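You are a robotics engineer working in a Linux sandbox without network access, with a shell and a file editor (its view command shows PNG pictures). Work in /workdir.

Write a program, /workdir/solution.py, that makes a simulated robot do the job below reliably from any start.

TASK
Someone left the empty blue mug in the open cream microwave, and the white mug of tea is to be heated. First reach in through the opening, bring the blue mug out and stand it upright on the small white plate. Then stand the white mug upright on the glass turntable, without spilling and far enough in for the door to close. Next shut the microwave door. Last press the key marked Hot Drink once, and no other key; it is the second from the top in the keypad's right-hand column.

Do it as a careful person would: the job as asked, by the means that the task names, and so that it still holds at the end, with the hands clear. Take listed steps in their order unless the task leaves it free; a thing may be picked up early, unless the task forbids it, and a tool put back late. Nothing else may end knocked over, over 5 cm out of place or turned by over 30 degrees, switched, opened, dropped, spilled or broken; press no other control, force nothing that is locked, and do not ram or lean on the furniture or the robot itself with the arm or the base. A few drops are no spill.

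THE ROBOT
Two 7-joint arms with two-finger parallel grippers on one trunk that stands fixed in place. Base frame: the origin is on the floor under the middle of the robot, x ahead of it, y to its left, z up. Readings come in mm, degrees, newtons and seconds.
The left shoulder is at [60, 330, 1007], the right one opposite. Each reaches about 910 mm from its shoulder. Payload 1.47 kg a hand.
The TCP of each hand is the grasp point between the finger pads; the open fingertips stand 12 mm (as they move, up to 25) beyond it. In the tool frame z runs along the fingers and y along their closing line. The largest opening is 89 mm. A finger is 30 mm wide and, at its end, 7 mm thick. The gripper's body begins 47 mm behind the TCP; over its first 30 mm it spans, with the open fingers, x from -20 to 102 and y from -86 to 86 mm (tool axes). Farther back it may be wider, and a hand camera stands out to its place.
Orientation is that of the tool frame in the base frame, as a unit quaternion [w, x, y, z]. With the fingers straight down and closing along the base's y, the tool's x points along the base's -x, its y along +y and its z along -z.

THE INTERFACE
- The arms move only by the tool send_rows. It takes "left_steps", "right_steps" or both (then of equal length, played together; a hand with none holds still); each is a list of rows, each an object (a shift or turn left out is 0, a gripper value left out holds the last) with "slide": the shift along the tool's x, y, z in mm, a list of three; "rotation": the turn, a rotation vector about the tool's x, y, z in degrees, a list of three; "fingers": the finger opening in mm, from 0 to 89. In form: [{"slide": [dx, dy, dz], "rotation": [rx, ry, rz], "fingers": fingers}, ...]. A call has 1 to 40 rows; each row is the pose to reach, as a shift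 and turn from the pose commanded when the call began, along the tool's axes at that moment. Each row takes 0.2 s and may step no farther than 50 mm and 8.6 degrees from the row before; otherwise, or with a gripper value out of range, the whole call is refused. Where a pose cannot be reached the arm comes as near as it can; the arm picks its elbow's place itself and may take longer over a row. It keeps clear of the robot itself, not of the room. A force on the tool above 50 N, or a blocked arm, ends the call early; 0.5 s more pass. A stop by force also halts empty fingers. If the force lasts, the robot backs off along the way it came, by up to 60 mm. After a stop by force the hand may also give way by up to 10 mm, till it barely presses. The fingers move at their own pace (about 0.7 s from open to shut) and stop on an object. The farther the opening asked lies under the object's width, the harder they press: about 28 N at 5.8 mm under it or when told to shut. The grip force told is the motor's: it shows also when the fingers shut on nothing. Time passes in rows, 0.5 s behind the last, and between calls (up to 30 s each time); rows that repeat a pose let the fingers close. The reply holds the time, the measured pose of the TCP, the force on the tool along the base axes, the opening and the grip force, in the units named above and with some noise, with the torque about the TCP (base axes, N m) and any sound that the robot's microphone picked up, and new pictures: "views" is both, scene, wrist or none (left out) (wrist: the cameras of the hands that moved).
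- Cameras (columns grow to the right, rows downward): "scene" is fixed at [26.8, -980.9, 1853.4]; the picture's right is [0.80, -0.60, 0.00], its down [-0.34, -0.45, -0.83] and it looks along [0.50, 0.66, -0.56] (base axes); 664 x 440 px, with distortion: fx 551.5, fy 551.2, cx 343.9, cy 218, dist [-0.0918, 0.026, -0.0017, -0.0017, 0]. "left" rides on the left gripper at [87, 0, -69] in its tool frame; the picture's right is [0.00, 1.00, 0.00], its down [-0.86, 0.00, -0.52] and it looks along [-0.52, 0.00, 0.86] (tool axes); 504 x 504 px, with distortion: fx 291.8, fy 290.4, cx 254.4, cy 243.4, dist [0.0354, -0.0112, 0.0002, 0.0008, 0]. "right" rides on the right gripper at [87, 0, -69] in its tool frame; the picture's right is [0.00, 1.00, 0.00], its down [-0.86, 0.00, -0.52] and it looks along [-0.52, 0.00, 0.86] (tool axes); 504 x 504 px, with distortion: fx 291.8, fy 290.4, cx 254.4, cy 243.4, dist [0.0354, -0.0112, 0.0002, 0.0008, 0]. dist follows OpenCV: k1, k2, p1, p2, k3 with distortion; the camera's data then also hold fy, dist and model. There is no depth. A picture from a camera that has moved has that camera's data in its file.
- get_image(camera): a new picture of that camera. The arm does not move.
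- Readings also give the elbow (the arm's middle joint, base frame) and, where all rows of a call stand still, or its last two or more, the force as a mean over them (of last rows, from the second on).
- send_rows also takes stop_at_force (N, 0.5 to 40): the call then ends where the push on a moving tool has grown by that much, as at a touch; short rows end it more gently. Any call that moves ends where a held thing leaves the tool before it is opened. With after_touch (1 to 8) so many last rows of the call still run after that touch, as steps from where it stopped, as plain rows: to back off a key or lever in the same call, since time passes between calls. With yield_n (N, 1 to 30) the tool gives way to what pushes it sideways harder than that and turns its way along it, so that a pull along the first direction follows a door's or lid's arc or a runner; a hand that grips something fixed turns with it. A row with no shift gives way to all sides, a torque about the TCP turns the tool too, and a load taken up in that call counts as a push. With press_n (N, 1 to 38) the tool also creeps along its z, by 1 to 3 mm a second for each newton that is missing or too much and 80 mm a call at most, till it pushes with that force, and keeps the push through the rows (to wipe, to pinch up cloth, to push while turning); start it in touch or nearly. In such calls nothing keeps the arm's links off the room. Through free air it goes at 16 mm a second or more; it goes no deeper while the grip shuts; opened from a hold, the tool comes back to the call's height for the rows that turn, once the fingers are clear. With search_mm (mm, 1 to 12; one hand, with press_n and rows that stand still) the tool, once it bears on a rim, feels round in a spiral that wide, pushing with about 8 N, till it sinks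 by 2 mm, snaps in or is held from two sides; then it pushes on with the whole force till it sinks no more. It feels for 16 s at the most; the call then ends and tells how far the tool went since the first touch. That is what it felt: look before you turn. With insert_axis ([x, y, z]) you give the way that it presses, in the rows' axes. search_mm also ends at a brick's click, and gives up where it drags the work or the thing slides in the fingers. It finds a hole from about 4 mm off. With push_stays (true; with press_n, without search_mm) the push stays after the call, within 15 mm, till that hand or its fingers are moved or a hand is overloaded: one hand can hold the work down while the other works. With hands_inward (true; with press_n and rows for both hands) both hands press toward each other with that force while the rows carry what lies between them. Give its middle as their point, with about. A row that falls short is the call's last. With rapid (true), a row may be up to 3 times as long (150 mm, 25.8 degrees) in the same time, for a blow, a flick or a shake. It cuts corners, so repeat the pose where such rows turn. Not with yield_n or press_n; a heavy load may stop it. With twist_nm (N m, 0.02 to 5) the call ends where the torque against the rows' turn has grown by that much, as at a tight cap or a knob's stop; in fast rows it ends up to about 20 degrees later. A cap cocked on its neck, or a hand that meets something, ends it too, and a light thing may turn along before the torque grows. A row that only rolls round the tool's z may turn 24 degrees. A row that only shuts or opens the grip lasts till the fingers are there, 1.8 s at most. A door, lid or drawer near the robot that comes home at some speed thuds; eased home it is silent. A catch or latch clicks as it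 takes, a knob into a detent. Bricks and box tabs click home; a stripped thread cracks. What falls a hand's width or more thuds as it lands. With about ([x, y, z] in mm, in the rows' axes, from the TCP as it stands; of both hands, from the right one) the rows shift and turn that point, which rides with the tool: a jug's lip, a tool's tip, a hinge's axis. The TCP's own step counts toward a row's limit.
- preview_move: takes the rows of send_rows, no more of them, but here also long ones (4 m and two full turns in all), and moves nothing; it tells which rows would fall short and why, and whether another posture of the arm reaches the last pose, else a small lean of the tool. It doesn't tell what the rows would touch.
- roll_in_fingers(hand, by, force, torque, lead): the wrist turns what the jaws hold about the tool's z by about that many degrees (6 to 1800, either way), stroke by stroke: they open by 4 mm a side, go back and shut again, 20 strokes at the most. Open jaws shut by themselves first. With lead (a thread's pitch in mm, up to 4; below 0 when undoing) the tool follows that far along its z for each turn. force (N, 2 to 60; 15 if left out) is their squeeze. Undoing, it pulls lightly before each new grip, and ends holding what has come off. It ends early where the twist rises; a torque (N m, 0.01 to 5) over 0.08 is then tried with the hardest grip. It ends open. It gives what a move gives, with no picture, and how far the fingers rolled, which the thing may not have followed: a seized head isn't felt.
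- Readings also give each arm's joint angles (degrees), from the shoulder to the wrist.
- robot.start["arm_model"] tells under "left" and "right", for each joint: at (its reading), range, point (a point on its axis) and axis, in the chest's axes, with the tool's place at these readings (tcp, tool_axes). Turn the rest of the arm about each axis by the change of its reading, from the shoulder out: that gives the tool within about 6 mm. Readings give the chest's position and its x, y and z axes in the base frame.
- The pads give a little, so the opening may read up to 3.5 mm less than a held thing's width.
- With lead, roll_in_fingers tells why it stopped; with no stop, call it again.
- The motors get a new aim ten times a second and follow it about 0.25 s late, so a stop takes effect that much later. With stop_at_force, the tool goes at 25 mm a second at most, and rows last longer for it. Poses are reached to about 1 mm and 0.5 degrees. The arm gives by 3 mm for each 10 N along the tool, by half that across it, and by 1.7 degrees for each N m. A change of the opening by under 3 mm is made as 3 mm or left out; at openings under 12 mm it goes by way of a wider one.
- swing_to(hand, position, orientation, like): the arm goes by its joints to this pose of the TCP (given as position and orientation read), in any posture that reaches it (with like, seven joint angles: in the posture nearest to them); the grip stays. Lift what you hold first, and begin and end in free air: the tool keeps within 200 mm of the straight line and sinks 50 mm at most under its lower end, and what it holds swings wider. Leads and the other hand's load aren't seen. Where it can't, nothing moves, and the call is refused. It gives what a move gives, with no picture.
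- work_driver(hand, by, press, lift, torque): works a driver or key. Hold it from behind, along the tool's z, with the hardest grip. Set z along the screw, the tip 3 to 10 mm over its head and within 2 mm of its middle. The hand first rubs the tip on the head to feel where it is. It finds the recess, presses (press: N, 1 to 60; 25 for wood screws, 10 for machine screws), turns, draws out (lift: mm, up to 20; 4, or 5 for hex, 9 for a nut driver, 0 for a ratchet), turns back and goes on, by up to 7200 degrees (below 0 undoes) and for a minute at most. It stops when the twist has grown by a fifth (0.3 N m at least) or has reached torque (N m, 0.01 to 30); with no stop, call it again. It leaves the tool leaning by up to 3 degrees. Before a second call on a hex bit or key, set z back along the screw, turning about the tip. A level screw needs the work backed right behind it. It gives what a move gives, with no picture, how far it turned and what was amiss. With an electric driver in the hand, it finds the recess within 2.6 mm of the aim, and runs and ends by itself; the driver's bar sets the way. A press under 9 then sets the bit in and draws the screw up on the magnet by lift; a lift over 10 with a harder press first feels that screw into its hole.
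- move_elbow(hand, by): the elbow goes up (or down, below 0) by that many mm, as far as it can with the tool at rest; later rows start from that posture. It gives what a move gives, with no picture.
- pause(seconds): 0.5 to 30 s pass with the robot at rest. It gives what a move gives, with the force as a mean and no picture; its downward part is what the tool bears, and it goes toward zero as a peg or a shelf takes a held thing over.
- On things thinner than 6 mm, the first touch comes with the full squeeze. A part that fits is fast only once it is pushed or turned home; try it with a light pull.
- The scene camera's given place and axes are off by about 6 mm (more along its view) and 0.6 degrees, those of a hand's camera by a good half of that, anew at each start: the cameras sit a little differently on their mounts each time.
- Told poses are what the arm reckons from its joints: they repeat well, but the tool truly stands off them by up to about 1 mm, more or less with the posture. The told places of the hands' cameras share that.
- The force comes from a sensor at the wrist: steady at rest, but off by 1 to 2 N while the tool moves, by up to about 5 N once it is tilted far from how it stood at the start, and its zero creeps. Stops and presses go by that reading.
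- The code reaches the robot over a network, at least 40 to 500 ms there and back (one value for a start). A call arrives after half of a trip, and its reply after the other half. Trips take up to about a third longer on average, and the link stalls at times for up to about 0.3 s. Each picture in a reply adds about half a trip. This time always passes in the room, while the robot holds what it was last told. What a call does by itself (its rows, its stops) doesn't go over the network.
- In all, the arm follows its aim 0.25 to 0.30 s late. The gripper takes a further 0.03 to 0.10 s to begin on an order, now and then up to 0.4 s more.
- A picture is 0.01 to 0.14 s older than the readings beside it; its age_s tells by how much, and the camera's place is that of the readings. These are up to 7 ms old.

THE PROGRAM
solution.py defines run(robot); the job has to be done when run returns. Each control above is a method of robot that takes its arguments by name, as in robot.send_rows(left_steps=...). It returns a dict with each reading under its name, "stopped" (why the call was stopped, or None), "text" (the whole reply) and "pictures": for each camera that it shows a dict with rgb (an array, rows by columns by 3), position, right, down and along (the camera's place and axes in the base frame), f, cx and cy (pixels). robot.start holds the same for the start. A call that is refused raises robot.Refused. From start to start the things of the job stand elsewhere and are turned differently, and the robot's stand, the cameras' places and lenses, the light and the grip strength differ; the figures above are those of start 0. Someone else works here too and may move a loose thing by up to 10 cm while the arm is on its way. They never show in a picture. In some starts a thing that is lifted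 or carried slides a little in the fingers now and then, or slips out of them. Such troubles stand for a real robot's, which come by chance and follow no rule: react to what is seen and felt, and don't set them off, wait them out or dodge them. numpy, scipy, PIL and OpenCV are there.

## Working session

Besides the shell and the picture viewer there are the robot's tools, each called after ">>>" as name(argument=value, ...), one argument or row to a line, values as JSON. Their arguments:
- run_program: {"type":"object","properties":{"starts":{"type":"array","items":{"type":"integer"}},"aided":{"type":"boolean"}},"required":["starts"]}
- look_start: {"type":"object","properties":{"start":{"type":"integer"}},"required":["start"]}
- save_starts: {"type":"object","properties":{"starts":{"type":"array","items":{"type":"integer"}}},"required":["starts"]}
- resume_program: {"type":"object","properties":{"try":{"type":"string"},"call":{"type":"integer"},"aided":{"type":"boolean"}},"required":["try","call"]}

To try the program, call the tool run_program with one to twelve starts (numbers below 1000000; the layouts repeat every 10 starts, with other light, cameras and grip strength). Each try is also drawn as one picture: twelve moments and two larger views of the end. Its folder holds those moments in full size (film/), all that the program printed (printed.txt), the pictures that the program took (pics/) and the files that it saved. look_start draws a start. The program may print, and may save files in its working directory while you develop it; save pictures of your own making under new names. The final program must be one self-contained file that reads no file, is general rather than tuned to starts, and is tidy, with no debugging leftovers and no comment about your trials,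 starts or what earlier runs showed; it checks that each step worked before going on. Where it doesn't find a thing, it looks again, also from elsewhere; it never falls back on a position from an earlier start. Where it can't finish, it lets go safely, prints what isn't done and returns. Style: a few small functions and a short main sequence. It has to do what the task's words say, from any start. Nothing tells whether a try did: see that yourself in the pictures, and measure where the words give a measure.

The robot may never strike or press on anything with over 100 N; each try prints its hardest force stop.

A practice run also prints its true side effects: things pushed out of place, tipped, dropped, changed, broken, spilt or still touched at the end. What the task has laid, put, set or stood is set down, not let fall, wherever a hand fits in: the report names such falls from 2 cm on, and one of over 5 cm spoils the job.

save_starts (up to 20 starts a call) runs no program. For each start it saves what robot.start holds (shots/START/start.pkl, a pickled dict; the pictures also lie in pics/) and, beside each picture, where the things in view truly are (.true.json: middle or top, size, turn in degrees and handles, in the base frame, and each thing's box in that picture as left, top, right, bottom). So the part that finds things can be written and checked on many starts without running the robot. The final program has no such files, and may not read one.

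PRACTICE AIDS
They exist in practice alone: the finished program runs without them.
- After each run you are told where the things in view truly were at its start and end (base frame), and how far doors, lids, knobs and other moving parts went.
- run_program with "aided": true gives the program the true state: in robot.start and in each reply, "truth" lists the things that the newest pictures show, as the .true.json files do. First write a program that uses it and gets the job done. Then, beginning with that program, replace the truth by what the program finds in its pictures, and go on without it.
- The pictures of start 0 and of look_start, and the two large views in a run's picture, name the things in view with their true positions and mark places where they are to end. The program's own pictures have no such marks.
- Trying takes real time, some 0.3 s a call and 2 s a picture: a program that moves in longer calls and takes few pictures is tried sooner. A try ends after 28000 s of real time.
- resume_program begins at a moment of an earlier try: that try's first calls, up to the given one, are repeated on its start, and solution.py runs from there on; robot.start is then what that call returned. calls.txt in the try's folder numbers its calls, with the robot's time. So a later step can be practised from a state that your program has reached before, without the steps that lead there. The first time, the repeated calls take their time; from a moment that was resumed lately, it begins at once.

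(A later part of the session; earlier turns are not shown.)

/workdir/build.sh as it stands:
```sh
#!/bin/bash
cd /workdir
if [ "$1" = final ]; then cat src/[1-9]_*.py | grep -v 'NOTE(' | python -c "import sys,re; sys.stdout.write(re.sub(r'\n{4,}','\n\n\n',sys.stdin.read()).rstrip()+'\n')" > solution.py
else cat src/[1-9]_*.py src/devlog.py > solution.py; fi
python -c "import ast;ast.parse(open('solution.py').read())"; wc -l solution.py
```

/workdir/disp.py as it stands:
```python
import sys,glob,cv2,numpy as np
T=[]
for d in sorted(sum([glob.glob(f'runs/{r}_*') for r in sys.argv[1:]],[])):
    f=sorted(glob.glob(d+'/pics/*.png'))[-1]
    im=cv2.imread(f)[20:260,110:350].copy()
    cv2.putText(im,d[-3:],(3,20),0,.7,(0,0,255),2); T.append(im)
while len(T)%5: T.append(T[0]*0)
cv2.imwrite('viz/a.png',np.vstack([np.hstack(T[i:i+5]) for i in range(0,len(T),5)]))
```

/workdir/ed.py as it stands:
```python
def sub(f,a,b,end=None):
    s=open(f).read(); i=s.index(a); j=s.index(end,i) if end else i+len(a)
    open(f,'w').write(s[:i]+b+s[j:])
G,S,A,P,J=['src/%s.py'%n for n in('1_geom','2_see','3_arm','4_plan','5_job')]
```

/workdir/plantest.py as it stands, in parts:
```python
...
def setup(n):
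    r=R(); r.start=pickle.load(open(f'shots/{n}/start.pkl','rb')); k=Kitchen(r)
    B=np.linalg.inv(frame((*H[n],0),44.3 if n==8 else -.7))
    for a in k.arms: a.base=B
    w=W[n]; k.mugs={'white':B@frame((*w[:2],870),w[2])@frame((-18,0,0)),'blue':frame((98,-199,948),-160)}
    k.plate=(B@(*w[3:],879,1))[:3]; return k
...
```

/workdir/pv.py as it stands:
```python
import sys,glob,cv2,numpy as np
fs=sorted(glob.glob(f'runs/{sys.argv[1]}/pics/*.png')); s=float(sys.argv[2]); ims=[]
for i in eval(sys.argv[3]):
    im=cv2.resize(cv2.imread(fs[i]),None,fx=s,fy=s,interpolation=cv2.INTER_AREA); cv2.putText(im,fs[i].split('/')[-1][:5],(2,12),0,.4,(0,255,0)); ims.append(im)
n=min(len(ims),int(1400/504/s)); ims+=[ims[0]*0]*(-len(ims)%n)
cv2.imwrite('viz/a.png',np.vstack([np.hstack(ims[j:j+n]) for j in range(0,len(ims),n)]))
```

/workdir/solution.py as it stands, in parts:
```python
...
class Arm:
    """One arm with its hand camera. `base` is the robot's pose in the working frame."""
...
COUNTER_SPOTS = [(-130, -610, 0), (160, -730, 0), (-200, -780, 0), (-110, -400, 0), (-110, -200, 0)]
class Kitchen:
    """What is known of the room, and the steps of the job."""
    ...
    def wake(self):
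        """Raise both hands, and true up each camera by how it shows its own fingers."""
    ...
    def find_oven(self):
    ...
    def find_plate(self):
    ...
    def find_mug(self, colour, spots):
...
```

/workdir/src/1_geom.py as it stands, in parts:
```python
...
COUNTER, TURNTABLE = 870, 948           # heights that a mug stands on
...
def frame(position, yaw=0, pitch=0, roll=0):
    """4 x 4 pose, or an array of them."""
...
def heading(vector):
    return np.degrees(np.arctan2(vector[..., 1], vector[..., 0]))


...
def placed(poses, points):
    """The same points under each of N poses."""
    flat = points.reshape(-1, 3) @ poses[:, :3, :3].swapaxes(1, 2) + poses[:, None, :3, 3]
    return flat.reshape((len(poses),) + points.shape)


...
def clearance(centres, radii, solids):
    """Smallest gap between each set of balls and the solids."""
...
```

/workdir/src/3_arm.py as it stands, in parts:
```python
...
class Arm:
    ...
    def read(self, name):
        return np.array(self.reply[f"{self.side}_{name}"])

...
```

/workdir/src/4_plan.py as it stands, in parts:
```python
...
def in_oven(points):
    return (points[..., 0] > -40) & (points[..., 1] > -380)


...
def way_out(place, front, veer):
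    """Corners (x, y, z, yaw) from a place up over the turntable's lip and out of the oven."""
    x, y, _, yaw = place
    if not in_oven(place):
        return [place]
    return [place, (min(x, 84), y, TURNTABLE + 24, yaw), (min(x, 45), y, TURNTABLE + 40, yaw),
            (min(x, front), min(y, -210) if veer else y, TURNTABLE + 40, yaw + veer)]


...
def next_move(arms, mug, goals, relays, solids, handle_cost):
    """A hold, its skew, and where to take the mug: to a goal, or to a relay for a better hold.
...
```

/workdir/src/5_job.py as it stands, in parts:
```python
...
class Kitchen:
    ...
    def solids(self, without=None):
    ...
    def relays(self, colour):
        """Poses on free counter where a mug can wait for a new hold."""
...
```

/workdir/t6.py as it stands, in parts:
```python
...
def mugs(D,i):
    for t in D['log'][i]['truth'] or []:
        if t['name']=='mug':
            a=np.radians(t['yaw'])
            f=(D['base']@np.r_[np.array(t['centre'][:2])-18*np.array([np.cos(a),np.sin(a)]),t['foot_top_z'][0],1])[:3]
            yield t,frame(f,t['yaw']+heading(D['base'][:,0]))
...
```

View /workdir/viz/b.png

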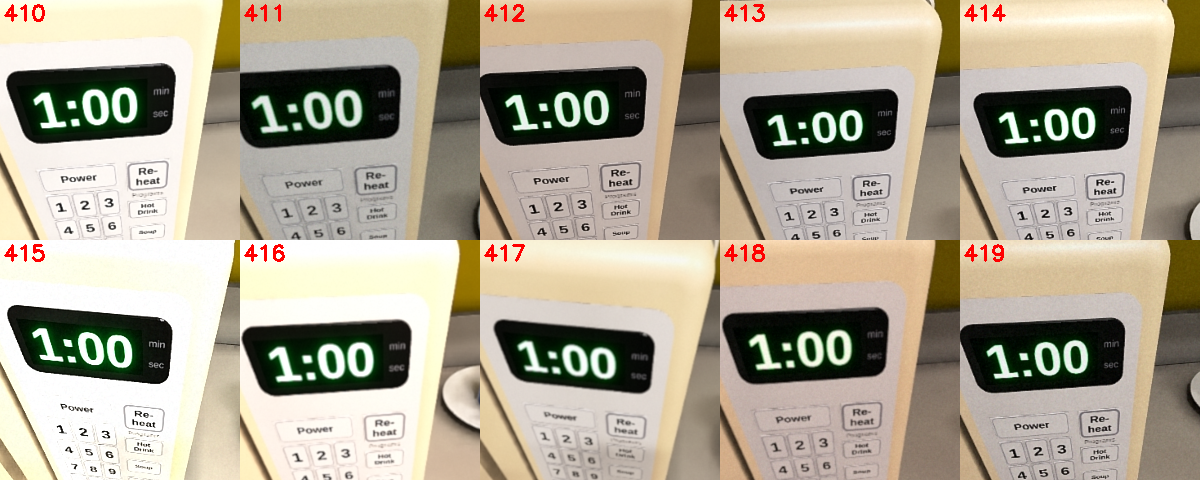

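View /workdir/viz/a.png

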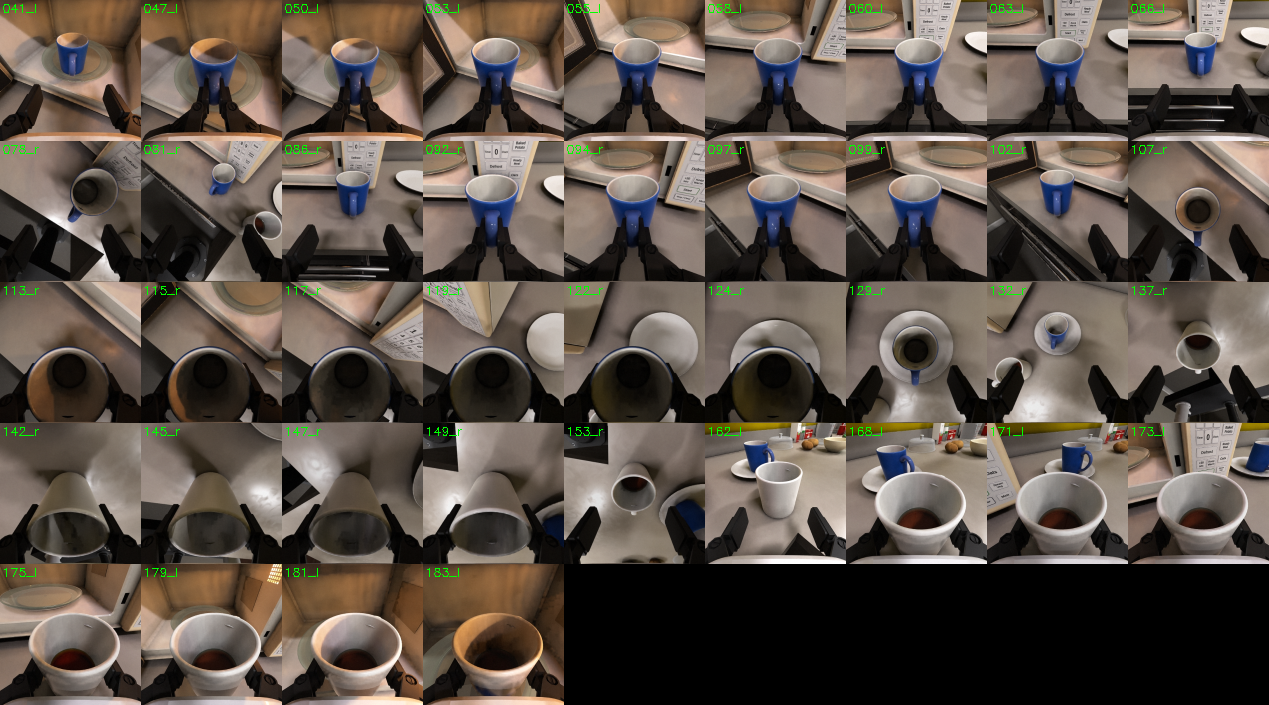

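>>> run_program(
  starts=[52310,61871,70432,83953,91274,15685,27196,34817,48628,56739],
)

```text
start 52310: the program ran to its end; ended at 375 s after 164 calls; force stops 0; side effects: none; picture: runs/036_start52310/film.png
truly, at the start (base frame, mm): mug middle [813.0, 244.0, 996.0], turned -160.0 degrees; side plate middle [796.0, -323.0, 880.0], turned -83.0 degrees; mug middle [552.0, -201.0, 917.0], turned -118.0 degrees; microwave door middle [537.0, 447.0, 1039.0], turned to 90.0 degrees (shut 0.0, open 100.0); hot drink key middle [714.0, -17.0, 1068.0], slid to -0.0 (shut 0.0, open 1.0); reheat key middle [714.0, -17.0, 1094.0], slid to -0.0 (shut 0.0, open 1.0)
truly, at the end (base frame, mm): mug middle [780.0, -316.0, 924.0], turned 150.0 degrees; side plate middle [796.0, -323.0, 880.0], turned -83.0 degrees; mug middle [869.0, 225.0, 996.0], turned -31.0 degrees; microwave door middle [738.0, 254.0, 1039.0], turned to 0.0 degrees (shut 0.0, open 100.0); hot drink key middle [714.0, -17.0, 1068.0], slid to -0.0 (shut 0.0, open 1.0)
truly, parts that move: microwave door turns from 0 (shut) to 100 (open) degrees: 90 at the start, -0 to 90 on the way, 0 at the end; hot drink key slides from 0 (shut) to 1 (open) mm: -0 at the start, -0 to -0 on the way, -0 at the end; reheat key slides from 0 (shut) to 1 (open) mm: -0 at the start, -0 to -0 on the way, -0 at the end; power level key slides from 0 (shut) to 1 (open) mm: -0 at the start, -0 to -0 on the way, -0 at the end; three key slides from 0 (shut) to 1 (open) mm: -0 at the start, -0 to -0 on the way, -0 at the end; two key slides from 0 (shut) to 1 (open) mm: -0 at the start, -0 to -0 on the way, -0 at the end; soup key slides from 0 (shut) to 1 (open) mm: -0 at the start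, -0 to -0 on the way, -0 at the end; six key slides from 0 (shut) to 1 (open) mm: -0 at the start, -0 to -0 on the way, -0 at the end

start 61871: the program ran to its end; ended at 360 s after 159 calls; force stops 0; side effects: none; picture: runs/036_start61871/film.png
truly, at the start (base frame, mm): mug middle [763.0, 294.0, 996.0], turned -160.0 degrees; side plate middle [763.0, -216.0, 880.0], turned 73.0 degrees; mug middle [523.0, -188.0, 917.0], turned 126.0 degrees; microwave turntable top [842.0, 307.0, 948.0], turned -90.0 degrees; microwave door middle [487.0, 497.0, 1039.0], turned to 90.0 degrees (shut 0.0, open 100.0); hot drink key middle [664.0, 33.0, 1068.0], slid to -0.0 (shut 0.0, open 1.0); reheat key middle [664.0, 33.0, 1094.0], slid to -0.0 (shut 0.0, open 1.0); power level key middle [665.0, 70.0, 1096.0], slid to -0.0 (shut 0.0, open 1.0); three key middle [664.0, 56.0, 1076.0], slid to -0.0 (shut 0.0, open 1.0); soup key middle [664.0, 33.0, 1045.0], slid to -0.0 (shut 0.0, open 1.0); two key middle [665.0, 70.0, 1076.0], slid to -0.0 (shut 0.0, open 1.0); six key middle [664.0, 56.0, 1056.0], slid to -0.0 (shut 0.0, open 1.0); one key middle [665.0, 84.0, 1076.0], slid to -0.0 (shut 0.0, open 1.0); five key middle [665.0, 70.0, 1056.0], slid to -0.0 (shut 0.0, open 1.0); baked potato key middle [664.0, 33.0, 1023.0], slid to -0.0 (shut 0.0, open 1.0); nine key middle [664.0, 56.0, 1035.0], slid to -0.0 (shut 0.0, open 1.0)
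truly, at the end (base frame, mm): mug middle [749.0, -203.0, 924.0], turned 140.0 degrees; side plate middle [763.0, -216.0, 880.0], turned 73.0 degrees; mug middle [820.0, 290.0, 996.0], turned 28.0 degrees; microwave door middle [688.0, 304.0, 1039.0], turned to 0.0 degrees (shut 0.0, open 100.0); hot drink key middle [664.0, 33.0, 1068.0], slid to -0.0 (shut 0.0, open 1.0); left wall cupboard door middle [659.0, 325.0, 1758.0], turned to 0.0 degrees (shut 0.0, open 108.0)
truly, parts that move: microwave door turns from 0 (shut) to 100 (open) degrees: 90 at the start, -0 to 90 on the way, 0 at the end; hot drink key slides from 0 (shut) to 1 (open) mm: -0 at the start, -0 to -0 on the way, -0 at the end; reheat key slides from 0 (shut) to 1 (open) mm: -0 at the start, -0 to -0 on the way, -0 at the end; power level key slides from 0 (shut) to 1 (open) mm: -0 at the start, -0 to -0 on the way, -0 at the end; three key slides from 0 (shut) to 1 (open) mm: -0 at the start, -0 to -0 on the way, -0 at the end; soup key slides from 0 (shut) to 1 (open) mm: -0 at the start, -0 to -0 on the way, -0 at the end; two key slides from 0 (shut) to 1 (open) mm: -0 at the start, -0 to -0 on the way, -0 at the end; six key slides from 0 (shut) to 1 (open) mm: -0 at the start, -0 to -0 on the way, -0 at the end

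start 70432: the program ran to its end; ended at 356 s after 165 calls; force stops 0; side effects: none; picture: runs/036_start70432/film.png
truly, at the start (base frame, mm): mug middle [763.0, 294.0, 996.0], turned -160.0 degrees; side plate middle [801.0, -256.0, 880.0], turned 73.0 degrees; mug middle [552.0, -119.0, 917.0], turned 81.0 degrees; microwave door middle [487.0, 497.0, 1039.0], turned to 90.0 degrees (shut 0.0, open 100.0); hot drink key middle [664.0, 33.0, 1068.0], slid to -0.0 (shut 0.0, open 1.0); reheat key middle [664.0, 33.0, 1094.0], slid to -0.0 (shut 0.0, open 1.0); power level key middle [665.0, 70.0, 1096.0], slid to -0.0 (shut 0.0, open 1.0); three key middle [664.0, 56.0, 1076.0], slid to -0.0 (shut 0.0, open 1.0); two key middle [665.0, 70.0, 1076.0], slid to -0.0 (shut 0.0, open 1.0); soup key middle [664.0, 33.0, 1045.0], slid to -0.0 (shut 0.0, open 1.0); six key middle [664.0, 56.0, 1056.0], slid to -0.0 (shut 0.0, open 1.0); one key middle [665.0, 84.0, 1076.0], slid to -0.0 (shut 0.0, open 1.0); five key middle [665.0, 70.0, 1056.0], slid to -0.0 (shut 0.0, open 1.0); baked potato key middle [664.0, 33.0, 1023.0], slid to -0.0 (shut 0.0, open 1.0); nine key middle [664.0, 56.0, 1035.0], slid to -0.0 (shut 0.0, open 1.0); four key middle [665.0, 84.0, 1056.0], slid to -0.0 (shut 0.0, open 1.0)
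truly, at the end (base frame, mm): mug middle [784.0, -248.0, 924.0], turned 150.0 degrees; side plate middle [801.0, -256.0, 880.0], turned 73.0 degrees; mug middle [826.0, 283.0, 996.0], turned 1.0 degrees; microwave door middle [688.0, 304.0, 1039.0], turned to 0.0 degrees (shut 0.0, open 100.0); hot drink key middle [664.0, 33.0, 1068.0], slid to -0.0 (shut 0.0, open 1.0); left wall cupboard door middle [659.0, 325.0, 1758.0], turned to 0.0 degrees (shut 0.0, open 108.0)
truly, parts that move: microwave door turns from 0 (shut) to 100 (open) degrees: 90 at the start, -0 to 90 on the way, 0 at the end; hot drink key slides from 0 (shut) to 1 (open) mm: -0 at the start, -0 to -0 on the way, -0 at the end; reheat key slides from 0 (shut) to 1 (open) mm: -0 at the start, -0 to -0 on the way, -0 at the end; power level key slides from 0 (shut) to 1 (open) mm: -0 at the start, -0 to -0 on the way, -0 at the end; three key slides from 0 (shut) to 1 (open) mm: -0 at the start, -0 to -0 on the way, -0 at the end; two key slides from 0 (shut) to 1 (open) mm: -0 at the start, -0 to -0 on the way, -0 at the end; soup key slides from 0 (shut) to 1 (open) mm: -0 at the start, -0 to -0 on the way, -0 at the end; six key slides from 0 (shut) to 1 (open) mm: -0 at the start, -0 to -0 on the way, -0 at the end

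start 83953: the program ran to its end; ended at 358 s after 159 calls; force stops 0; side effects: none; picture: runs/036_start83953/film.png
truly, at the start (base frame, mm): mug middle [863.0, 294.0, 996.0], turned -160.0 degrees; side plate middle [830.0, -226.0, 880.0], turned -180.0 degrees; mug middle [610.0, -171.0, 917.0], turned 142.0 degrees; microwave turntable top [942.0, 307.0, 948.0], turned -90.0 degrees; microwave door middle [587.0, 497.0, 1039.0], turned to 90.0 degrees (shut 0.0, open 100.0); hot drink key middle [764.0, 33.0, 1068.0], slid to -0.0 (shut 0.0, open 1.0)
truly, at the end (base frame, mm): mug middle [815.0, -218.0, 924.0], turned 154.0 degrees; side plate middle [830.0, -226.0, 880.0], turned -180.0 degrees; mug middle [924.0, 284.0, 996.0], turned 0.0 degrees; microwave door middle [788.0, 304.0, 1039.0], turned to 0.0 degrees (shut 0.0, open 100.0); hot drink key middle [764.0, 33.0, 1068.0], slid to -0.0 (shut 0.0, open 1.0)
truly, parts that move: microwave door turns from 0 (shut) to 100 (open) degrees: 90 at the start, -0 to 90 on the way, 0 at the end; hot drink key slides from 0 (shut) to 1 (open) mm: -0 at the start, -0 to -0 on the way, -0 at the end; reheat key slides from 0 (shut) to 1 (open) mm: -0 at the start, -0 to -0 on the way, -0 at the end; one key slides from 0 (shut) to 1 (open) mm: -0 at the start, -0 to -0 on the way, -0 at the end; power level key slides from 0 (shut) to 1 (open) mm: -0 at the start, -0 to -0 on the way, -0 at the end; two key slides from 0 (shut) to 1 (open) mm: -0 at the start, -0 to -0 on the way, -0 at the end; four key slides from 0 (shut) to 1 (open) mm: -0 at the start, -0 to -0 on the way, -0 at the end; three key slides from 0 (shut) to 1 (open) mm: -0 at the start, -0 to -0 on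 the way, -0 at the end

start 91274: the program ran to its end; ended at 363 s after 165 calls; force stops 0; side effects: none; picture: runs/036_start91274/film.png
truly, at the start (base frame, mm): mug middle [763.0, 294.0, 996.0], turned -160.0 degrees; side plate middle [756.0, -203.0, 880.0], turned -8.0 degrees; mug middle [543.0, -115.0, 917.0], turned 148.0 degrees; microwave door middle [487.0, 497.0, 1039.0], turned to 90.0 degrees (shut 0.0, open 100.0); hot drink key middle [664.0, 33.0, 1068.0], slid to -0.0 (shut 0.0, open 1.0); reheat key middle [664.0, 33.0, 1094.0], slid to -0.0 (shut 0.0, open 1.0); power level key middle [665.0, 70.0, 1096.0], slid to -0.0 (shut 0.0, open 1.0); three key middle [664.0, 56.0, 1076.0], slid to -0.0 (shut 0.0, open 1.0); soup key middle [664.0, 33.0, 1045.0], slid to -0.0 (shut 0.0, open 1.0); two key middle [665.0, 70.0, 1076.0], slid to -0.0 (shut 0.0, open 1.0); six key middle [664.0, 56.0, 1056.0], slid to -0.0 (shut 0.0, open 1.0); one key middle [665.0, 84.0, 1076.0], slid to -0.0 (shut 0.0, open 1.0); five key middle [665.0, 70.0, 1056.0], slid to -0.0 (shut 0.0, open 1.0); baked potato key middle [664.0, 33.0, 1023.0], slid to -0.0 (shut 0.0, open 1.0); nine key middle [664.0, 56.0, 1035.0], slid to -0.0 (shut 0.0, open 1.0); four key middle [665.0, 84.0, 1056.0], slid to -0.0 (shut 0.0, open 1.0)
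truly, at the end (base frame, mm): mug middle [739.0, -196.0, 924.0], turned 159.0 degrees; side plate middle [756.0, -203.0, 880.0], turned -8.0 degrees; mug middle [824.0, 283.0, 996.0], turned -1.0 degrees; microwave door middle [688.0, 304.0, 1039.0], turned to 0.0 degrees (shut 0.0, open 100.0); hot drink key middle [664.0, 33.0, 1068.0], slid to -0.0 (shut 0.0, open 1.0); left wall cupboard door middle [659.0, 325.0, 1758.0], turned to 0.0 degrees (shut 0.0, open 108.0)
truly, parts that move: microwave door turns from 0 (shut) to 100 (open) degrees: 90 at the start, -0 to 90 on the way, 0 at the end; hot drink key slides from 0 (shut) to 1 (open) mm: -0 at the start, -0 to -0 on the way, -0 at the end; reheat key slides from 0 (shut) to 1 (open) mm: -0 at the start, -0 to -0 on the way, -0 at the end; power level key slides from 0 (shut) to 1 (open) mm: -0 at the start, -0 to -0 on the way, -0 at the end; three key slides from 0 (shut) to 1 (open) mm: -0 at the start, -0 to -0 on the way, -0 at the end; soup key slides from 0 (shut) to 1 (open) mm: -0 at the start, -0 to -0 on the way, -0 at the end; two key slides from 0 (shut) to 1 (open) mm: -0 at the start, -0 to -0 on the way, -0 at the end; six key slides from 0 (shut) to 1 (open) mm: -0 at the start, -0 to -0 on the way, -0 at the end

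start 15685: the program ran to its end; ended at 416 s after 182 calls; force stops 0; side effects: none; picture: runs/036_start15685/film.png
truly, at the start (base frame, mm): mug middle [863.0, 194.0, 996.0], turned -160.0 degrees; side plate middle [961.0, -299.0, 880.0], turned 107.0 degrees; mug middle [746.0, -202.0, 917.0], turned 77.0 degrees; microwave turntable top [942.0, 207.0, 948.0], turned -90.0 degrees; microwave door middle [587.0, 397.0, 1039.0], turned to 90.0 degrees (shut 0.0, open 100.0); hot drink key middle [764.0, -67.0, 1068.0], slid to -0.0 (shut 0.0, open 1.0)
truly, at the end (base frame, mm): mug middle [945.0, -309.0, 924.0], turned -150.0 degrees; side plate middle [961.0, -299.0, 880.0], turned 107.0 degrees; mug middle [922.0, 218.0, 996.0], turned 39.0 degrees; microwave door middle [788.0, 204.0, 1039.0], turned to 0.0 degrees (shut 0.0, open 100.0); hot drink key middle [764.0, -67.0, 1068.0], slid to -0.0 (shut 0.0, open 1.0)
truly, parts that move: microwave door turns from 0 (shut) to 100 (open) degrees: 90 at the start, -0 to 90 on the way, 0 at the end; hot drink key slides from 0 (shut) to 1 (open) mm: -0 at the start, -0 to -0 on the way, -0 at the end; reheat key slides from 0 (shut) to 1 (open) mm: -0 at the start, -0 to -0 on the way, -0 at the end; power level key slides from 0 (shut) to 1 (open) mm: -0 at the start, -0 to -0 on the way, -0 at the end; one key slides from 0 (shut) to 1 (open) mm: -0 at the start, -0 to -0 on the way, -0 at the end; two key slides from 0 (shut) to 1 (open) mm: -0 at the start, -0 to -0 on the way, -0 at the end; four key slides from 0 (shut) to 1 (open) mm: -0 at the start, -0 to -0 on the way, -0 at the end; three key slides from 0 (shut) to 1 (open) mm: -0 at the start, -0 to -0 on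 the way, -0 at the end

start 27196: the program ran to its end; ended at 370 s after 164 calls; force stops 0; side effects: none; picture: runs/036_start27196/film.png
truly, at the start (base frame, mm): mug middle [763.0, 194.0, 996.0], turned -160.0 degrees; side plate middle [943.0, -307.0, 880.0], turned 78.0 degrees; mug middle [580.0, -130.0, 917.0], turned -127.0 degrees; microwave door middle [487.0, 397.0, 1039.0], turned to 90.0 degrees (shut 0.0, open 100.0); hot drink key middle [664.0, -67.0, 1068.0], slid to -0.0 (shut 0.0, open 1.0); tall cupboard door middle [509.0, 821.0, 1150.0], turned to 0.0 degrees (shut 0.0, open 92.0); reheat key middle [664.0, -67.0, 1094.0], slid to -0.0 (shut 0.0, open 1.0); power level key middle [665.0, -30.0, 1096.0], slid to -0.0 (shut 0.0, open 1.0); three key middle [664.0, -44.0, 1076.0], slid to -0.0 (shut 0.0, open 1.0); two key middle [665.0, -30.0, 1076.0], slid to -0.0 (shut 0.0, open 1.0); one key middle [665.0, -16.0, 1076.0], slid to -0.0 (shut 0.0, open 1.0)
truly, at the end (base frame, mm): mug middle [928.0, -299.0, 924.0], turned 159.0 degrees; side plate middle [943.0, -307.0, 880.0], turned 78.0 degrees; mug middle [821.0, 174.0, 996.0], turned -29.0 degrees; microwave door middle [688.0, 204.0, 1039.0], turned to 0.0 degrees (shut 0.0, open 100.0); hot drink key middle [664.0, -67.0, 1068.0], slid to -0.0 (shut 0.0, open 1.0); left wall cupboard door middle [659.0, 225.0, 1758.0], turned to 0.0 degrees (shut 0.0, open 108.0)
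truly, parts that move: microwave door turns from 0 (shut) to 100 (open) degrees: 90 at the start, -0 to 90 on the way, 0 at the end; hot drink key slides from 0 (shut) to 1 (open) mm: -0 at the start, -0 to -0 on the way, -0 at the end; tall cupboard door turns from 0 (shut) to 92 (open) degrees: 0 at the start, 0 to 0 on the way, 0 at the end; reheat key slides from 0 (shut) to 1 (open) mm: -0 at the start, -0 to -0 on the way, -0 at the end; power level key slides from 0 (shut) to 1 (open) mm: -0 at the start, -0 to -0 on the way, -0 at the end; three key slides from 0 (shut) to 1 (open) mm: -0 at the start, -0 to -0 on the way, -0 at the end; two key slides from 0 (shut) to 1 (open) mm: -0 at the start, -0 to -0 on the way, -0 at the end; one key slides from 0 (shut) to 1 (open) mm: -0 at the start, -0 to -0 on the way, -0 at the end

start 34817: the program ran to its end; ended at 208 s after 89 calls; force stops 0; side effects: none; picture: runs/036_start34817/film.png
truly, at the start (base frame, mm): mug middle [863.0, 194.0, 996.0], turned -160.0 degrees; side plate middle [931.0, -291.0, 880.0], turned -130.0 degrees; mug middle [656.0, -118.0, 917.0], turned 146.0 degrees; microwave turntable top [942.0, 207.0, 948.0], turned -90.0 degrees; microwave door middle [587.0, 397.0, 1039.0], turned to 90.0 degrees (shut 0.0, open 100.0); hot drink key middle [764.0, -67.0, 1068.0], slid to -0.0 (shut 0.0, open 1.0)
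truly, at the end (base frame, mm): mug middle [734.0, 198.0, 917.0], turned -163.0 degrees; side plate middle [931.0, -291.0, 880.0], turned -130.0 degrees; mug middle [656.0, -118.0, 917.0], turned 146.0 degrees; microwave turntable top [942.0, 207.0, 948.0], turned -90.0 degrees; microwave door middle [587.0, 397.0, 1039.0], turned to 90.0 degrees (shut 0.0, open 100.0); hot drink key middle [764.0, -67.0, 1068.0], slid to -0.0 (shut 0.0, open 1.0)
truly, parts that move: microwave door turns from 0 (shut) to 100 (open) degrees: 90 at the start, 90 to 90 on the way, 90 at the end; hot drink key slides from 0 (shut) to 1 (open) mm: -0 at the start, -0 to -0 on the way, -0 at the end; reheat key slides from 0 (shut) to 1 (open) mm: -0 at the start, -0 to -0 on the way, -0 at the end; power level key slides from 0 (shut) to 1 (open) mm: -0 at the start, -0 to -0 on the way, -0 at the end; one key slides from 0 (shut) to 1 (open) mm: -0 at the start, -0 to -0 on the way, -0 at the end; two key slides from 0 (shut) to 1 (open) mm: -0 at the start, -0 to -0 on the way, -0 at the end; four key slides from 0 (shut) to 1 (open) mm: -0 at the start, -0 to -0 on the way, -0 at the end; three key slides from 0 (shut) to 1 (open) mm: -0 at the start, -0 to -0 on the way, -0 at the end
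Stopped: no way found to move the mug. Not done: stand the blue mug on the plate; stand the white mug on the turntable; shut the door; press Hot Drink

start 48628: the program ran to its end; ended at 322 s after 134 calls; force stops 0; side effects: none; picture: runs/036_start48628/film.png
truly, at the start (base frame, mm): mug middle [473.0, 748.0, 996.0], turned -115.0 degrees; side plate middle [915.0, 371.0, 880.0], turned -114.0 degrees; mug middle [565.0, 324.0, 917.0], turned 113.0 degrees; microwave door middle [134.0, 696.0, 1039.0], turned to 90.0 degrees (shut 0.0, open 100.0); hot drink key middle [587.0, 493.0, 1068.0], slid to -0.0 (shut 0.0, open 1.0); one key middle [552.0, 530.0, 1076.0], slid to -0.0 (shut 0.0, open 1.0); four key middle [552.0, 530.0, 1056.0], slid to -0.0 (shut 0.0, open 1.0); power level key middle [562.0, 520.0, 1096.0], slid to -0.0 (shut 0.0, open 1.0); two key middle [562.0, 520.0, 1076.0], slid to -0.0 (shut 0.0, open 1.0); seven key middle [552.0, 530.0, 1035.0], slid to -0.0 (shut 0.0, open 1.0); five key middle [562.0, 520.0, 1056.0], slid to -0.0 (shut 0.0, open 1.0); timer key middle [552.0, 530.0, 1014.0], slid to -0.0 (shut 0.0, open 1.0); three key middle [571.0, 510.0, 1076.0], slid to -0.0 (shut 0.0, open 1.0); eight key middle [562.0, 520.0, 1035.0], slid to -0.0 (shut 0.0, open 1.0); six key middle [571.0, 510.0, 1056.0], slid to -0.0 (shut 0.0, open 1.0)
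truly, at the end (base frame, mm): mug middle [896.0, 364.0, 924.0], turned -156.0 degrees; side plate middle [915.0, 371.0, 880.0], turned -114.0 degrees; mug middle [488.0, 805.0, 996.0], turned 105.0 degrees; microwave door middle [412.0, 702.0, 1039.0], turned to 0.0 degrees (shut 0.0, open 100.0); hot drink key middle [587.0, 493.0, 1068.0], slid to -0.0 (shut 0.0, open 1.0); power level key middle [562.0, 520.0, 1096.0], slid to -0.0 (shut 0.0, open 1.0); reheat key middle [587.0, 493.0, 1094.0], slid to -0.0 (shut 0.0, open 1.0); three key middle [571.0, 510.0, 1076.0], slid to -0.0 (shut 0.0, open 1.0); two key middle [562.0, 520.0, 1076.0], slid to -0.0 (shut 0.0, open 1.0); one key middle [552.0, 530.0, 1076.0], slid to -0.0 (shut 0.0, open 1.0); six key middle [571.0, 510.0, 1056.0], slid to -0.0 (shut 0.0, open 1.0); five key middle [562.0, 520.0, 1056.0], slid to -0.0 (shut 0.0, open 1.0); four key middle [552.0, 530.0, 1056.0], slid to -0.0 (shut 0.0, open 1.0); soup key middle [587.0, 493.0, 1045.0], slid to -0.0 (shut 0.0, open 1.0); nine key middle [571.0, 510.0, 1035.0], slid to -0.0 (shut 0.0, open 1.0); eight key middle [562.0, 520.0, 1035.0], slid to -0.0 (shut 0.0, open 1.0)
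truly, parts that move: microwave door turns from 0 (shut) to 100 (open) degrees: 90 at the start, -0 to 90 on the way, 0 at the end; hot drink key slides from 0 (shut) to 1 (open) mm: -0 at the start, -0 to -0 on the way, -0 at the end; one key slides from 0 (shut) to 1 (open) mm: -0 at the start, -0 to -0 on the way, -0 at the end; four key slides from 0 (shut) to 1 (open) mm: -0 at the start, -0 to -0 on the way, -0 at the end; power level key slides from 0 (shut) to 1 (open) mm: -0 at the start, -0 to -0 on the way, -0 at the end; two key slides from 0 (shut) to 1 (open) mm: -0 at the start, -0 to -0 on the way, -0 at the end; seven key slides from 0 (shut) to 1 (open) mm: -0 at the start, -0 to -0 on the way, -0 at the end; five key slides from 0 (shut) to 1 (open) mm: -0 at the start, -0 to -0 on the way, -0 at the end

start 56739: the program ran to its end; ended at 335 s after 151 calls; force stops 0; side effects: none; picture: runs/036_start56739/film.png
truly, at the start (base frame, mm): mug middle [763.0, 294.0, 996.0], turned -160.0 degrees; side plate middle [935.0, -266.0, 880.0], turned -176.0 degrees; mug middle [574.0, -90.0, 917.0], turned -97.0 degrees; microwave door middle [487.0, 497.0, 1039.0], turned to 90.0 degrees (shut 0.0, open 100.0); hot drink key middle [664.0, 33.0, 1068.0], slid to -0.0 (shut 0.0, open 1.0); reheat key middle [664.0, 33.0, 1094.0], slid to -0.0 (shut 0.0, open 1.0); power level key middle [665.0, 70.0, 1096.0], slid to -0.0 (shut 0.0, open 1.0); three key middle [664.0, 56.0, 1076.0], slid to -0.0 (shut 0.0, open 1.0); two key middle [665.0, 70.0, 1076.0], slid to -0.0 (shut 0.0, open 1.0); soup key middle [664.0, 33.0, 1045.0], slid to -0.0 (shut 0.0, open 1.0); six key middle [664.0, 56.0, 1056.0], slid to -0.0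 (shut 0.0, open 1.0); one key middle [665.0, 84.0, 1076.0], slid to -0.0 (shut 0.0, open 1.0); five key middle [665.0, 70.0, 1056.0], slid to -0.0 (shut 0.0, open 1.0); baked potato key middle [664.0, 33.0, 1023.0], slid to -0.0 (shut 0.0, open 1.0); nine key middle [664.0, 56.0, 1035.0], slid to -0.0 (shut 0.0, open 1.0); four key middle [665.0, 84.0, 1056.0], slid to -0.0 (shut 0.0, open 1.0)
truly, at the end (base frame, mm): mug middle [916.0, -258.0, 924.0], turned 163.0 degrees; side plate middle [935.0, -266.0, 880.0], turned -176.0 degrees; microwave door middle [688.0, 304.0, 1039.0], turned to 0.0 degrees (shut 0.0, open 100.0); hot drink key middle [664.0, 33.0, 1068.0], slid to -0.0 (shut 0.0, open 1.0); left wall cupboard door middle [659.0, 325.0, 1758.0], turned to 0.0 degrees (shut 0.0, open 108.0)
truly, parts that move: microwave door turns from 0 (shut) to 100 (open) degrees: 90 at the start, -0 to 90 on the way, 0 at the end; hot drink key slides from 0 (shut) to 1 (open) mm: -0 at the start, -0 to -0 on the way, -0 at the end; reheat key slides from 0 (shut) to 1 (open) mm: -0 at the start, -0 to -0 on the way, -0 at the end; power level key slides from 0 (shut) to 1 (open) mm: -0 at the start, -0 to -0 on the way, -0 at the end; three key slides from 0 (shut) to 1 (open) mm: -0 at the start, -0 to -0 on the way, -0 at the end; two key slides from 0 (shut) to 1 (open) mm: -0 at the start, -0 to -0 on the way, -0 at the end; soup key slides from 0 (shut) to 1 (open) mm: -0 at the start, -0 to -0 on the way, -0 at the end; six key slides from 0 (shut) to 1 (open) mm: -0 at the start, -0 to -0 on the way, -0 at the end
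```

```bash
cd /workdir && rm -f viz/a.png && python disp.py 036 && cmp solution.py final_v3.py && grep -nE 'NOTE|open\(|pickle|truth|imwrite' solution.py
```

```text
(no output)
```

View /workdir/viz/a.png

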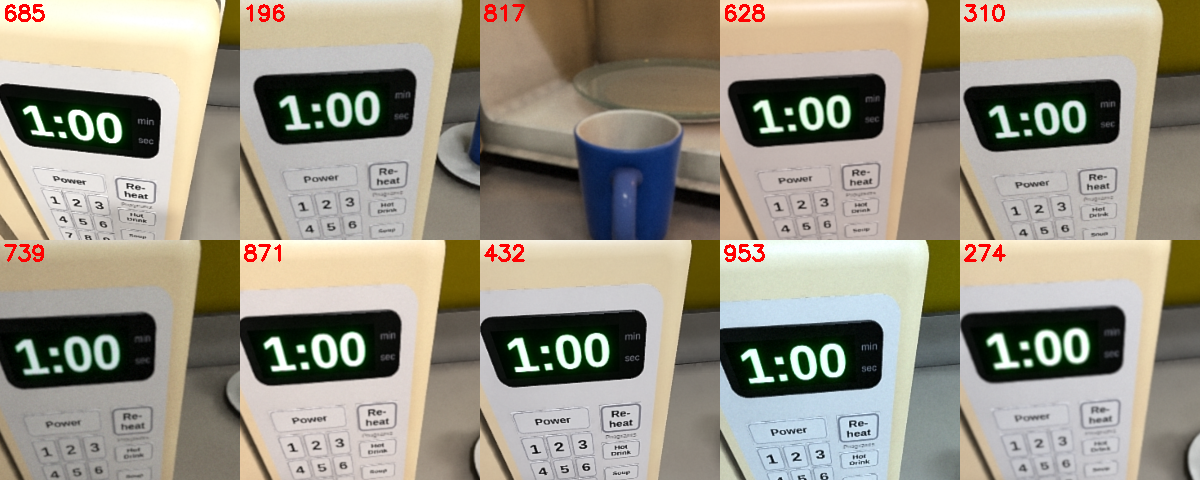

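```bash
cd /workdir && rm -f viz/a.png && python pv.py 036_start34817 0.3 "range(-6,0)" && cp viz/a.png viz/b.png && python pv.py 036_start56739 0.3 "range(-6,0)" && python -c "
import cv2,numpy as np
cv2.imwrite('viz/c.png',np.vstack([cv2.imread('viz/b.png'),cv2.imread('viz/a.png')]))"; cat pt.py
```

```text
# planner-only coverage: python pt.py layouts seeds [code]
__name__='x'; exec(open('plantest.py').read())
exec(open('fake.py').read().split('TURN=0')[0].split('\n',2)[2]); TURN=12
cnt=0
def NOTE(*a):
    global cnt; cnt+=1
if len(sys.argv)>3: exec(sys.argv[3])
def play(k):
    global cnt
    def bring(c,goals,handle_cost):
        global cnt
        for i in range(5):
            if np.linalg.norm((goals()-k.mugs[c])[:,:3,3],axis=1).min()<18: return
            cnt=0; h,s,p=next_move(k.arms,k.mugs[c],goals(),k.relays(c),k.solids(c),handle_cost)
            print('(%d)'%cnt if cnt else '',c[0],h.arm.side[0].upper(),'p' if h.pinched else 'b',round(np.degrees(np.arcsin(-h.grasp[2,2]))),'s%d'%s if s else '','h%d'%h.grasp[2,3] if h.grasp[2,3]<55 else '',sep='',end=' ')
            k.mugs[c]=p
        raise Trouble('loop')
    k.bring=bring
    try: k.blue_to_plate(); (k.white_to_turntable if k.full else int)()
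    except Trouble as e: print('FAIL',cnt,e,end='')
    print(flush=True)
for seed in eval(sys.argv[2]):
  for n in map(int,sys.argv[1]):
    F=Fake(n,seed); F.k.full=seed%3!=0 or not seed; print(seed,n,F.what,round(heading(F.k.mugs['white' if seed%3 else 'blue'][:,0])),end=' '); play(F.k)
```

View /workdir/viz/c.png

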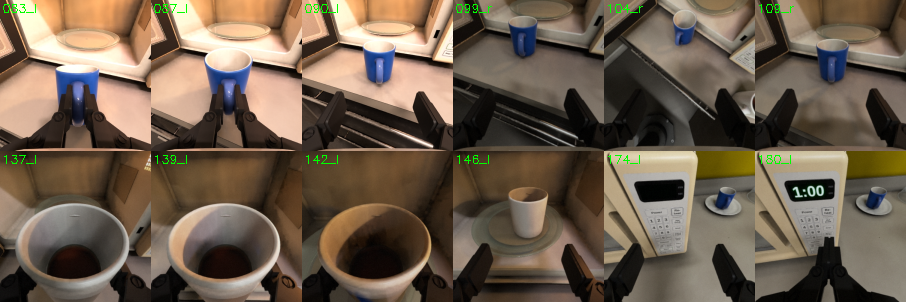

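```bash
cd /workdir && cat > e_tmp.py <<'E'
from ed import *
sub(P,"""    x, y, _, yaw = place
    if not in_oven(place):""","""    x, y, z, yaw = place
    if z < COUNTER + 30 or not in_oven(place):""")
E
python e_tmp.py; cat > pt2.py <<'E'
# displace a mug once while it waits on a relay
__name__='x'; exec(open('plantest.py').read())
def NOTE(*a): pass
class Done(Exception): pass
def play(n,seed,colour):
    k=setup(n); rng=np.random.default_rng(seed*10+n)
    if colour=='white': k.mugs['blue']=frame(k.plate,160)
    def bring(c,goals,handle_cost):
        for i in range(6):
            if np.linalg.norm((goals()-k.mugs[c])[:,:3,3],axis=1).min()<18: return
            if i==0 and (n,c) in first: p=first[n,c]
            else: h,s,p=next_move(k.arms,k.mugs[c],goals(),k.relays(c),k.solids(c),handle_cost)
            if i==0:
                first[n,c]=p
                if p[2,3]!=COUNTER: return
                while 1:
                    a=rng.uniform(0,6.28); q=frame(np.array([np.cos(a),np.sin(a),0])*rng.uniform(60,100))@p@frame((0,0,0),rng.uniform(-15,15))
                    if seed==0 and n==7 and c=='blue': q=frame((-31,-198,870),-162)
                    S=[s for s in k.solids(c) if s[5]>COUNTER]
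                    if q[0,3]>(-420 if q[1,3]<-620 else -170) and clearance(placed(q[None],np.array([(0,0,50),(60,0,50.)])),np.array([44,18]),S)[0]>0: break
                p=q; info.append((p[:2,3].round(),round(heading(p[:,0]))))
            else: info.append(h.arm.side[0]+'bp'[h.pinched])
            k.mugs[c]=p
            if i: return
    k.bring=bring; info=[]
    try: (k.blue_to_plate if colour=='blue' else k.white_to_turntable)(); print('ok' if info else '',end=' ',flush=True)
    except Trouble as e: print('\nFAIL',n,seed,colour,info,flush=True)
first={}
for seed in eval(sys.argv[2]):
  for n in map(int,sys.argv[1]):
    for c in ('blue','white'): play(n,seed,c)
E
export OMP_NUM_THREADS=1; nproc; (timeout 560 python pt2.py 70123 "range(8)" > /tmp/a.txt 2>&1 & timeout 560 python pt2.py 54689 "range(8)" > /tmp/b.txt 2>&1; wait); cat /tmp/a.txt /tmp/b.txt | tr -s ' '
```

```text
1
ok ok ok ok ok ok ok ok ok ok ok ok ok ok ok ok ok ok ok ok ok ok ok ok ok ok ok ok ok ok ok ok ok ok ok ok ok ok ok ok ok ok ok ok ok ok ok ok ok ok ok ok ok ok ok ok ok ok ok ok ok ok ok ok ok ok ok ok ok ok ok ok ok ok ok ok ok ok ok ok ok ok ok ok ok ok ok ok ok ok ok ok ok ok ok ok ok ok 
```

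```bash
cd /workdir && export OMP_NUM_THREADS=1; timeout 560 python pt2.py 7015463289 "range(8,20)" 2>&1 | sed 's/ok/./g' | tr -d ' '; cat > src/x_rest.py <<'E'

_init=Arm.__init__
def init(a,robot,side):
    _init(a,robot,side); m=robot.start['arm_model'][side]; a.tool=frame(np.add(m['tcp'],robot.start['chest position'])); a.tool[:3,:3]=np.transpose(m['tool_axes'])
Arm.__init__=init
def survey(k):
    k.wake(); k.find_oven(); k.find_mug('blue',COUNTER_SPOTS[::-1]); k.find_mug('white',COUNTER_SPOTS); k.find_plate()
Kitchen.survey=survey
E
./build.sh && cat src/x_rest.py >> solution.py
```

```text
.................................................1046 solution.py
```

>>> resume_program(
  try="036_start34817",
  call=89,
)

```text
start 34817: the program ran to its end; ended at 670 s after 209 calls; force stops 0; side effects: none; picture: runs/037_start34817/film.png
truly, at the start (base frame, mm): mug middle [863.0, 194.0, 996.0], turned -160.0 degrees; side plate middle [931.0, -291.0, 880.0], turned -130.0 degrees; mug middle [656.0, -118.0, 917.0], turned 146.0 degrees; microwave turntable top [942.0, 207.0, 948.0], turned -90.0 degrees; microwave door middle [587.0, 397.0, 1039.0], turned to 90.0 degrees (shut 0.0, open 100.0); hot drink key middle [764.0, -67.0, 1068.0], slid to -0.0 (shut 0.0, open 1.0)
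truly, at the end (base frame, mm): mug middle [910.0, -300.0, 924.0], turned -148.0 degrees; side plate middle [931.0, -291.0, 880.0], turned -130.0 degrees; mug middle [922.0, 199.0, 996.0], turned -33.0 degrees; microwave door middle [788.0, 204.0, 1039.0], turned to 0.0 degrees (shut 0.0, open 100.0); hot drink key middle [764.0, -67.0, 1068.0], slid to -0.0 (shut 0.0, open 1.0)
truly, parts that move: microwave door turns from 0 (shut) to 100 (open) degrees: 90 at the start, -0 to 90 on the way, 0 at the end; hot drink key slides from 0 (shut) to 1 (open) mm: -0 at the start, -0 to -0 on the way, -0 at the end; reheat key slides from 0 (shut) to 1 (open) mm: -0 at the start, -0 to -0 on the way, -0 at the end; power level key slides from 0 (shut) to 1 (open) mm: -0 at the start, -0 to -0 on the way, -0 at the end; one key slides from 0 (shut) to 1 (open) mm: -0 at the start, -0 to -0 on the way, -0 at the end; two key slides from 0 (shut) to 1 (open) mm: -0 at the start, -0 to -0 on the way, -0 at the end; four key slides from 0 (shut) to 1 (open) mm: -0 at the start, -0 to -0 on the way, -0 at the end; three key slides from 0 (shut) to 1 (open) mm: -0 at the start, -0 to -0 on the way, -0 at the end
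Taking a new hold: the mug did not come up with the hand
```

```bash
cd /workdir && ./build.sh final; awk 'length>100' solution.py; diff final_v3.py solution.py; cp solution.py final_v4.py
```

```text
1002 solution.py
555,556c555,556
<     x, y, _, yaw = place
<     if not in_oven(place):
---
>     x, y, z, yaw = place
>     if z < COUNTER + 30 or not in_oven(place):
```

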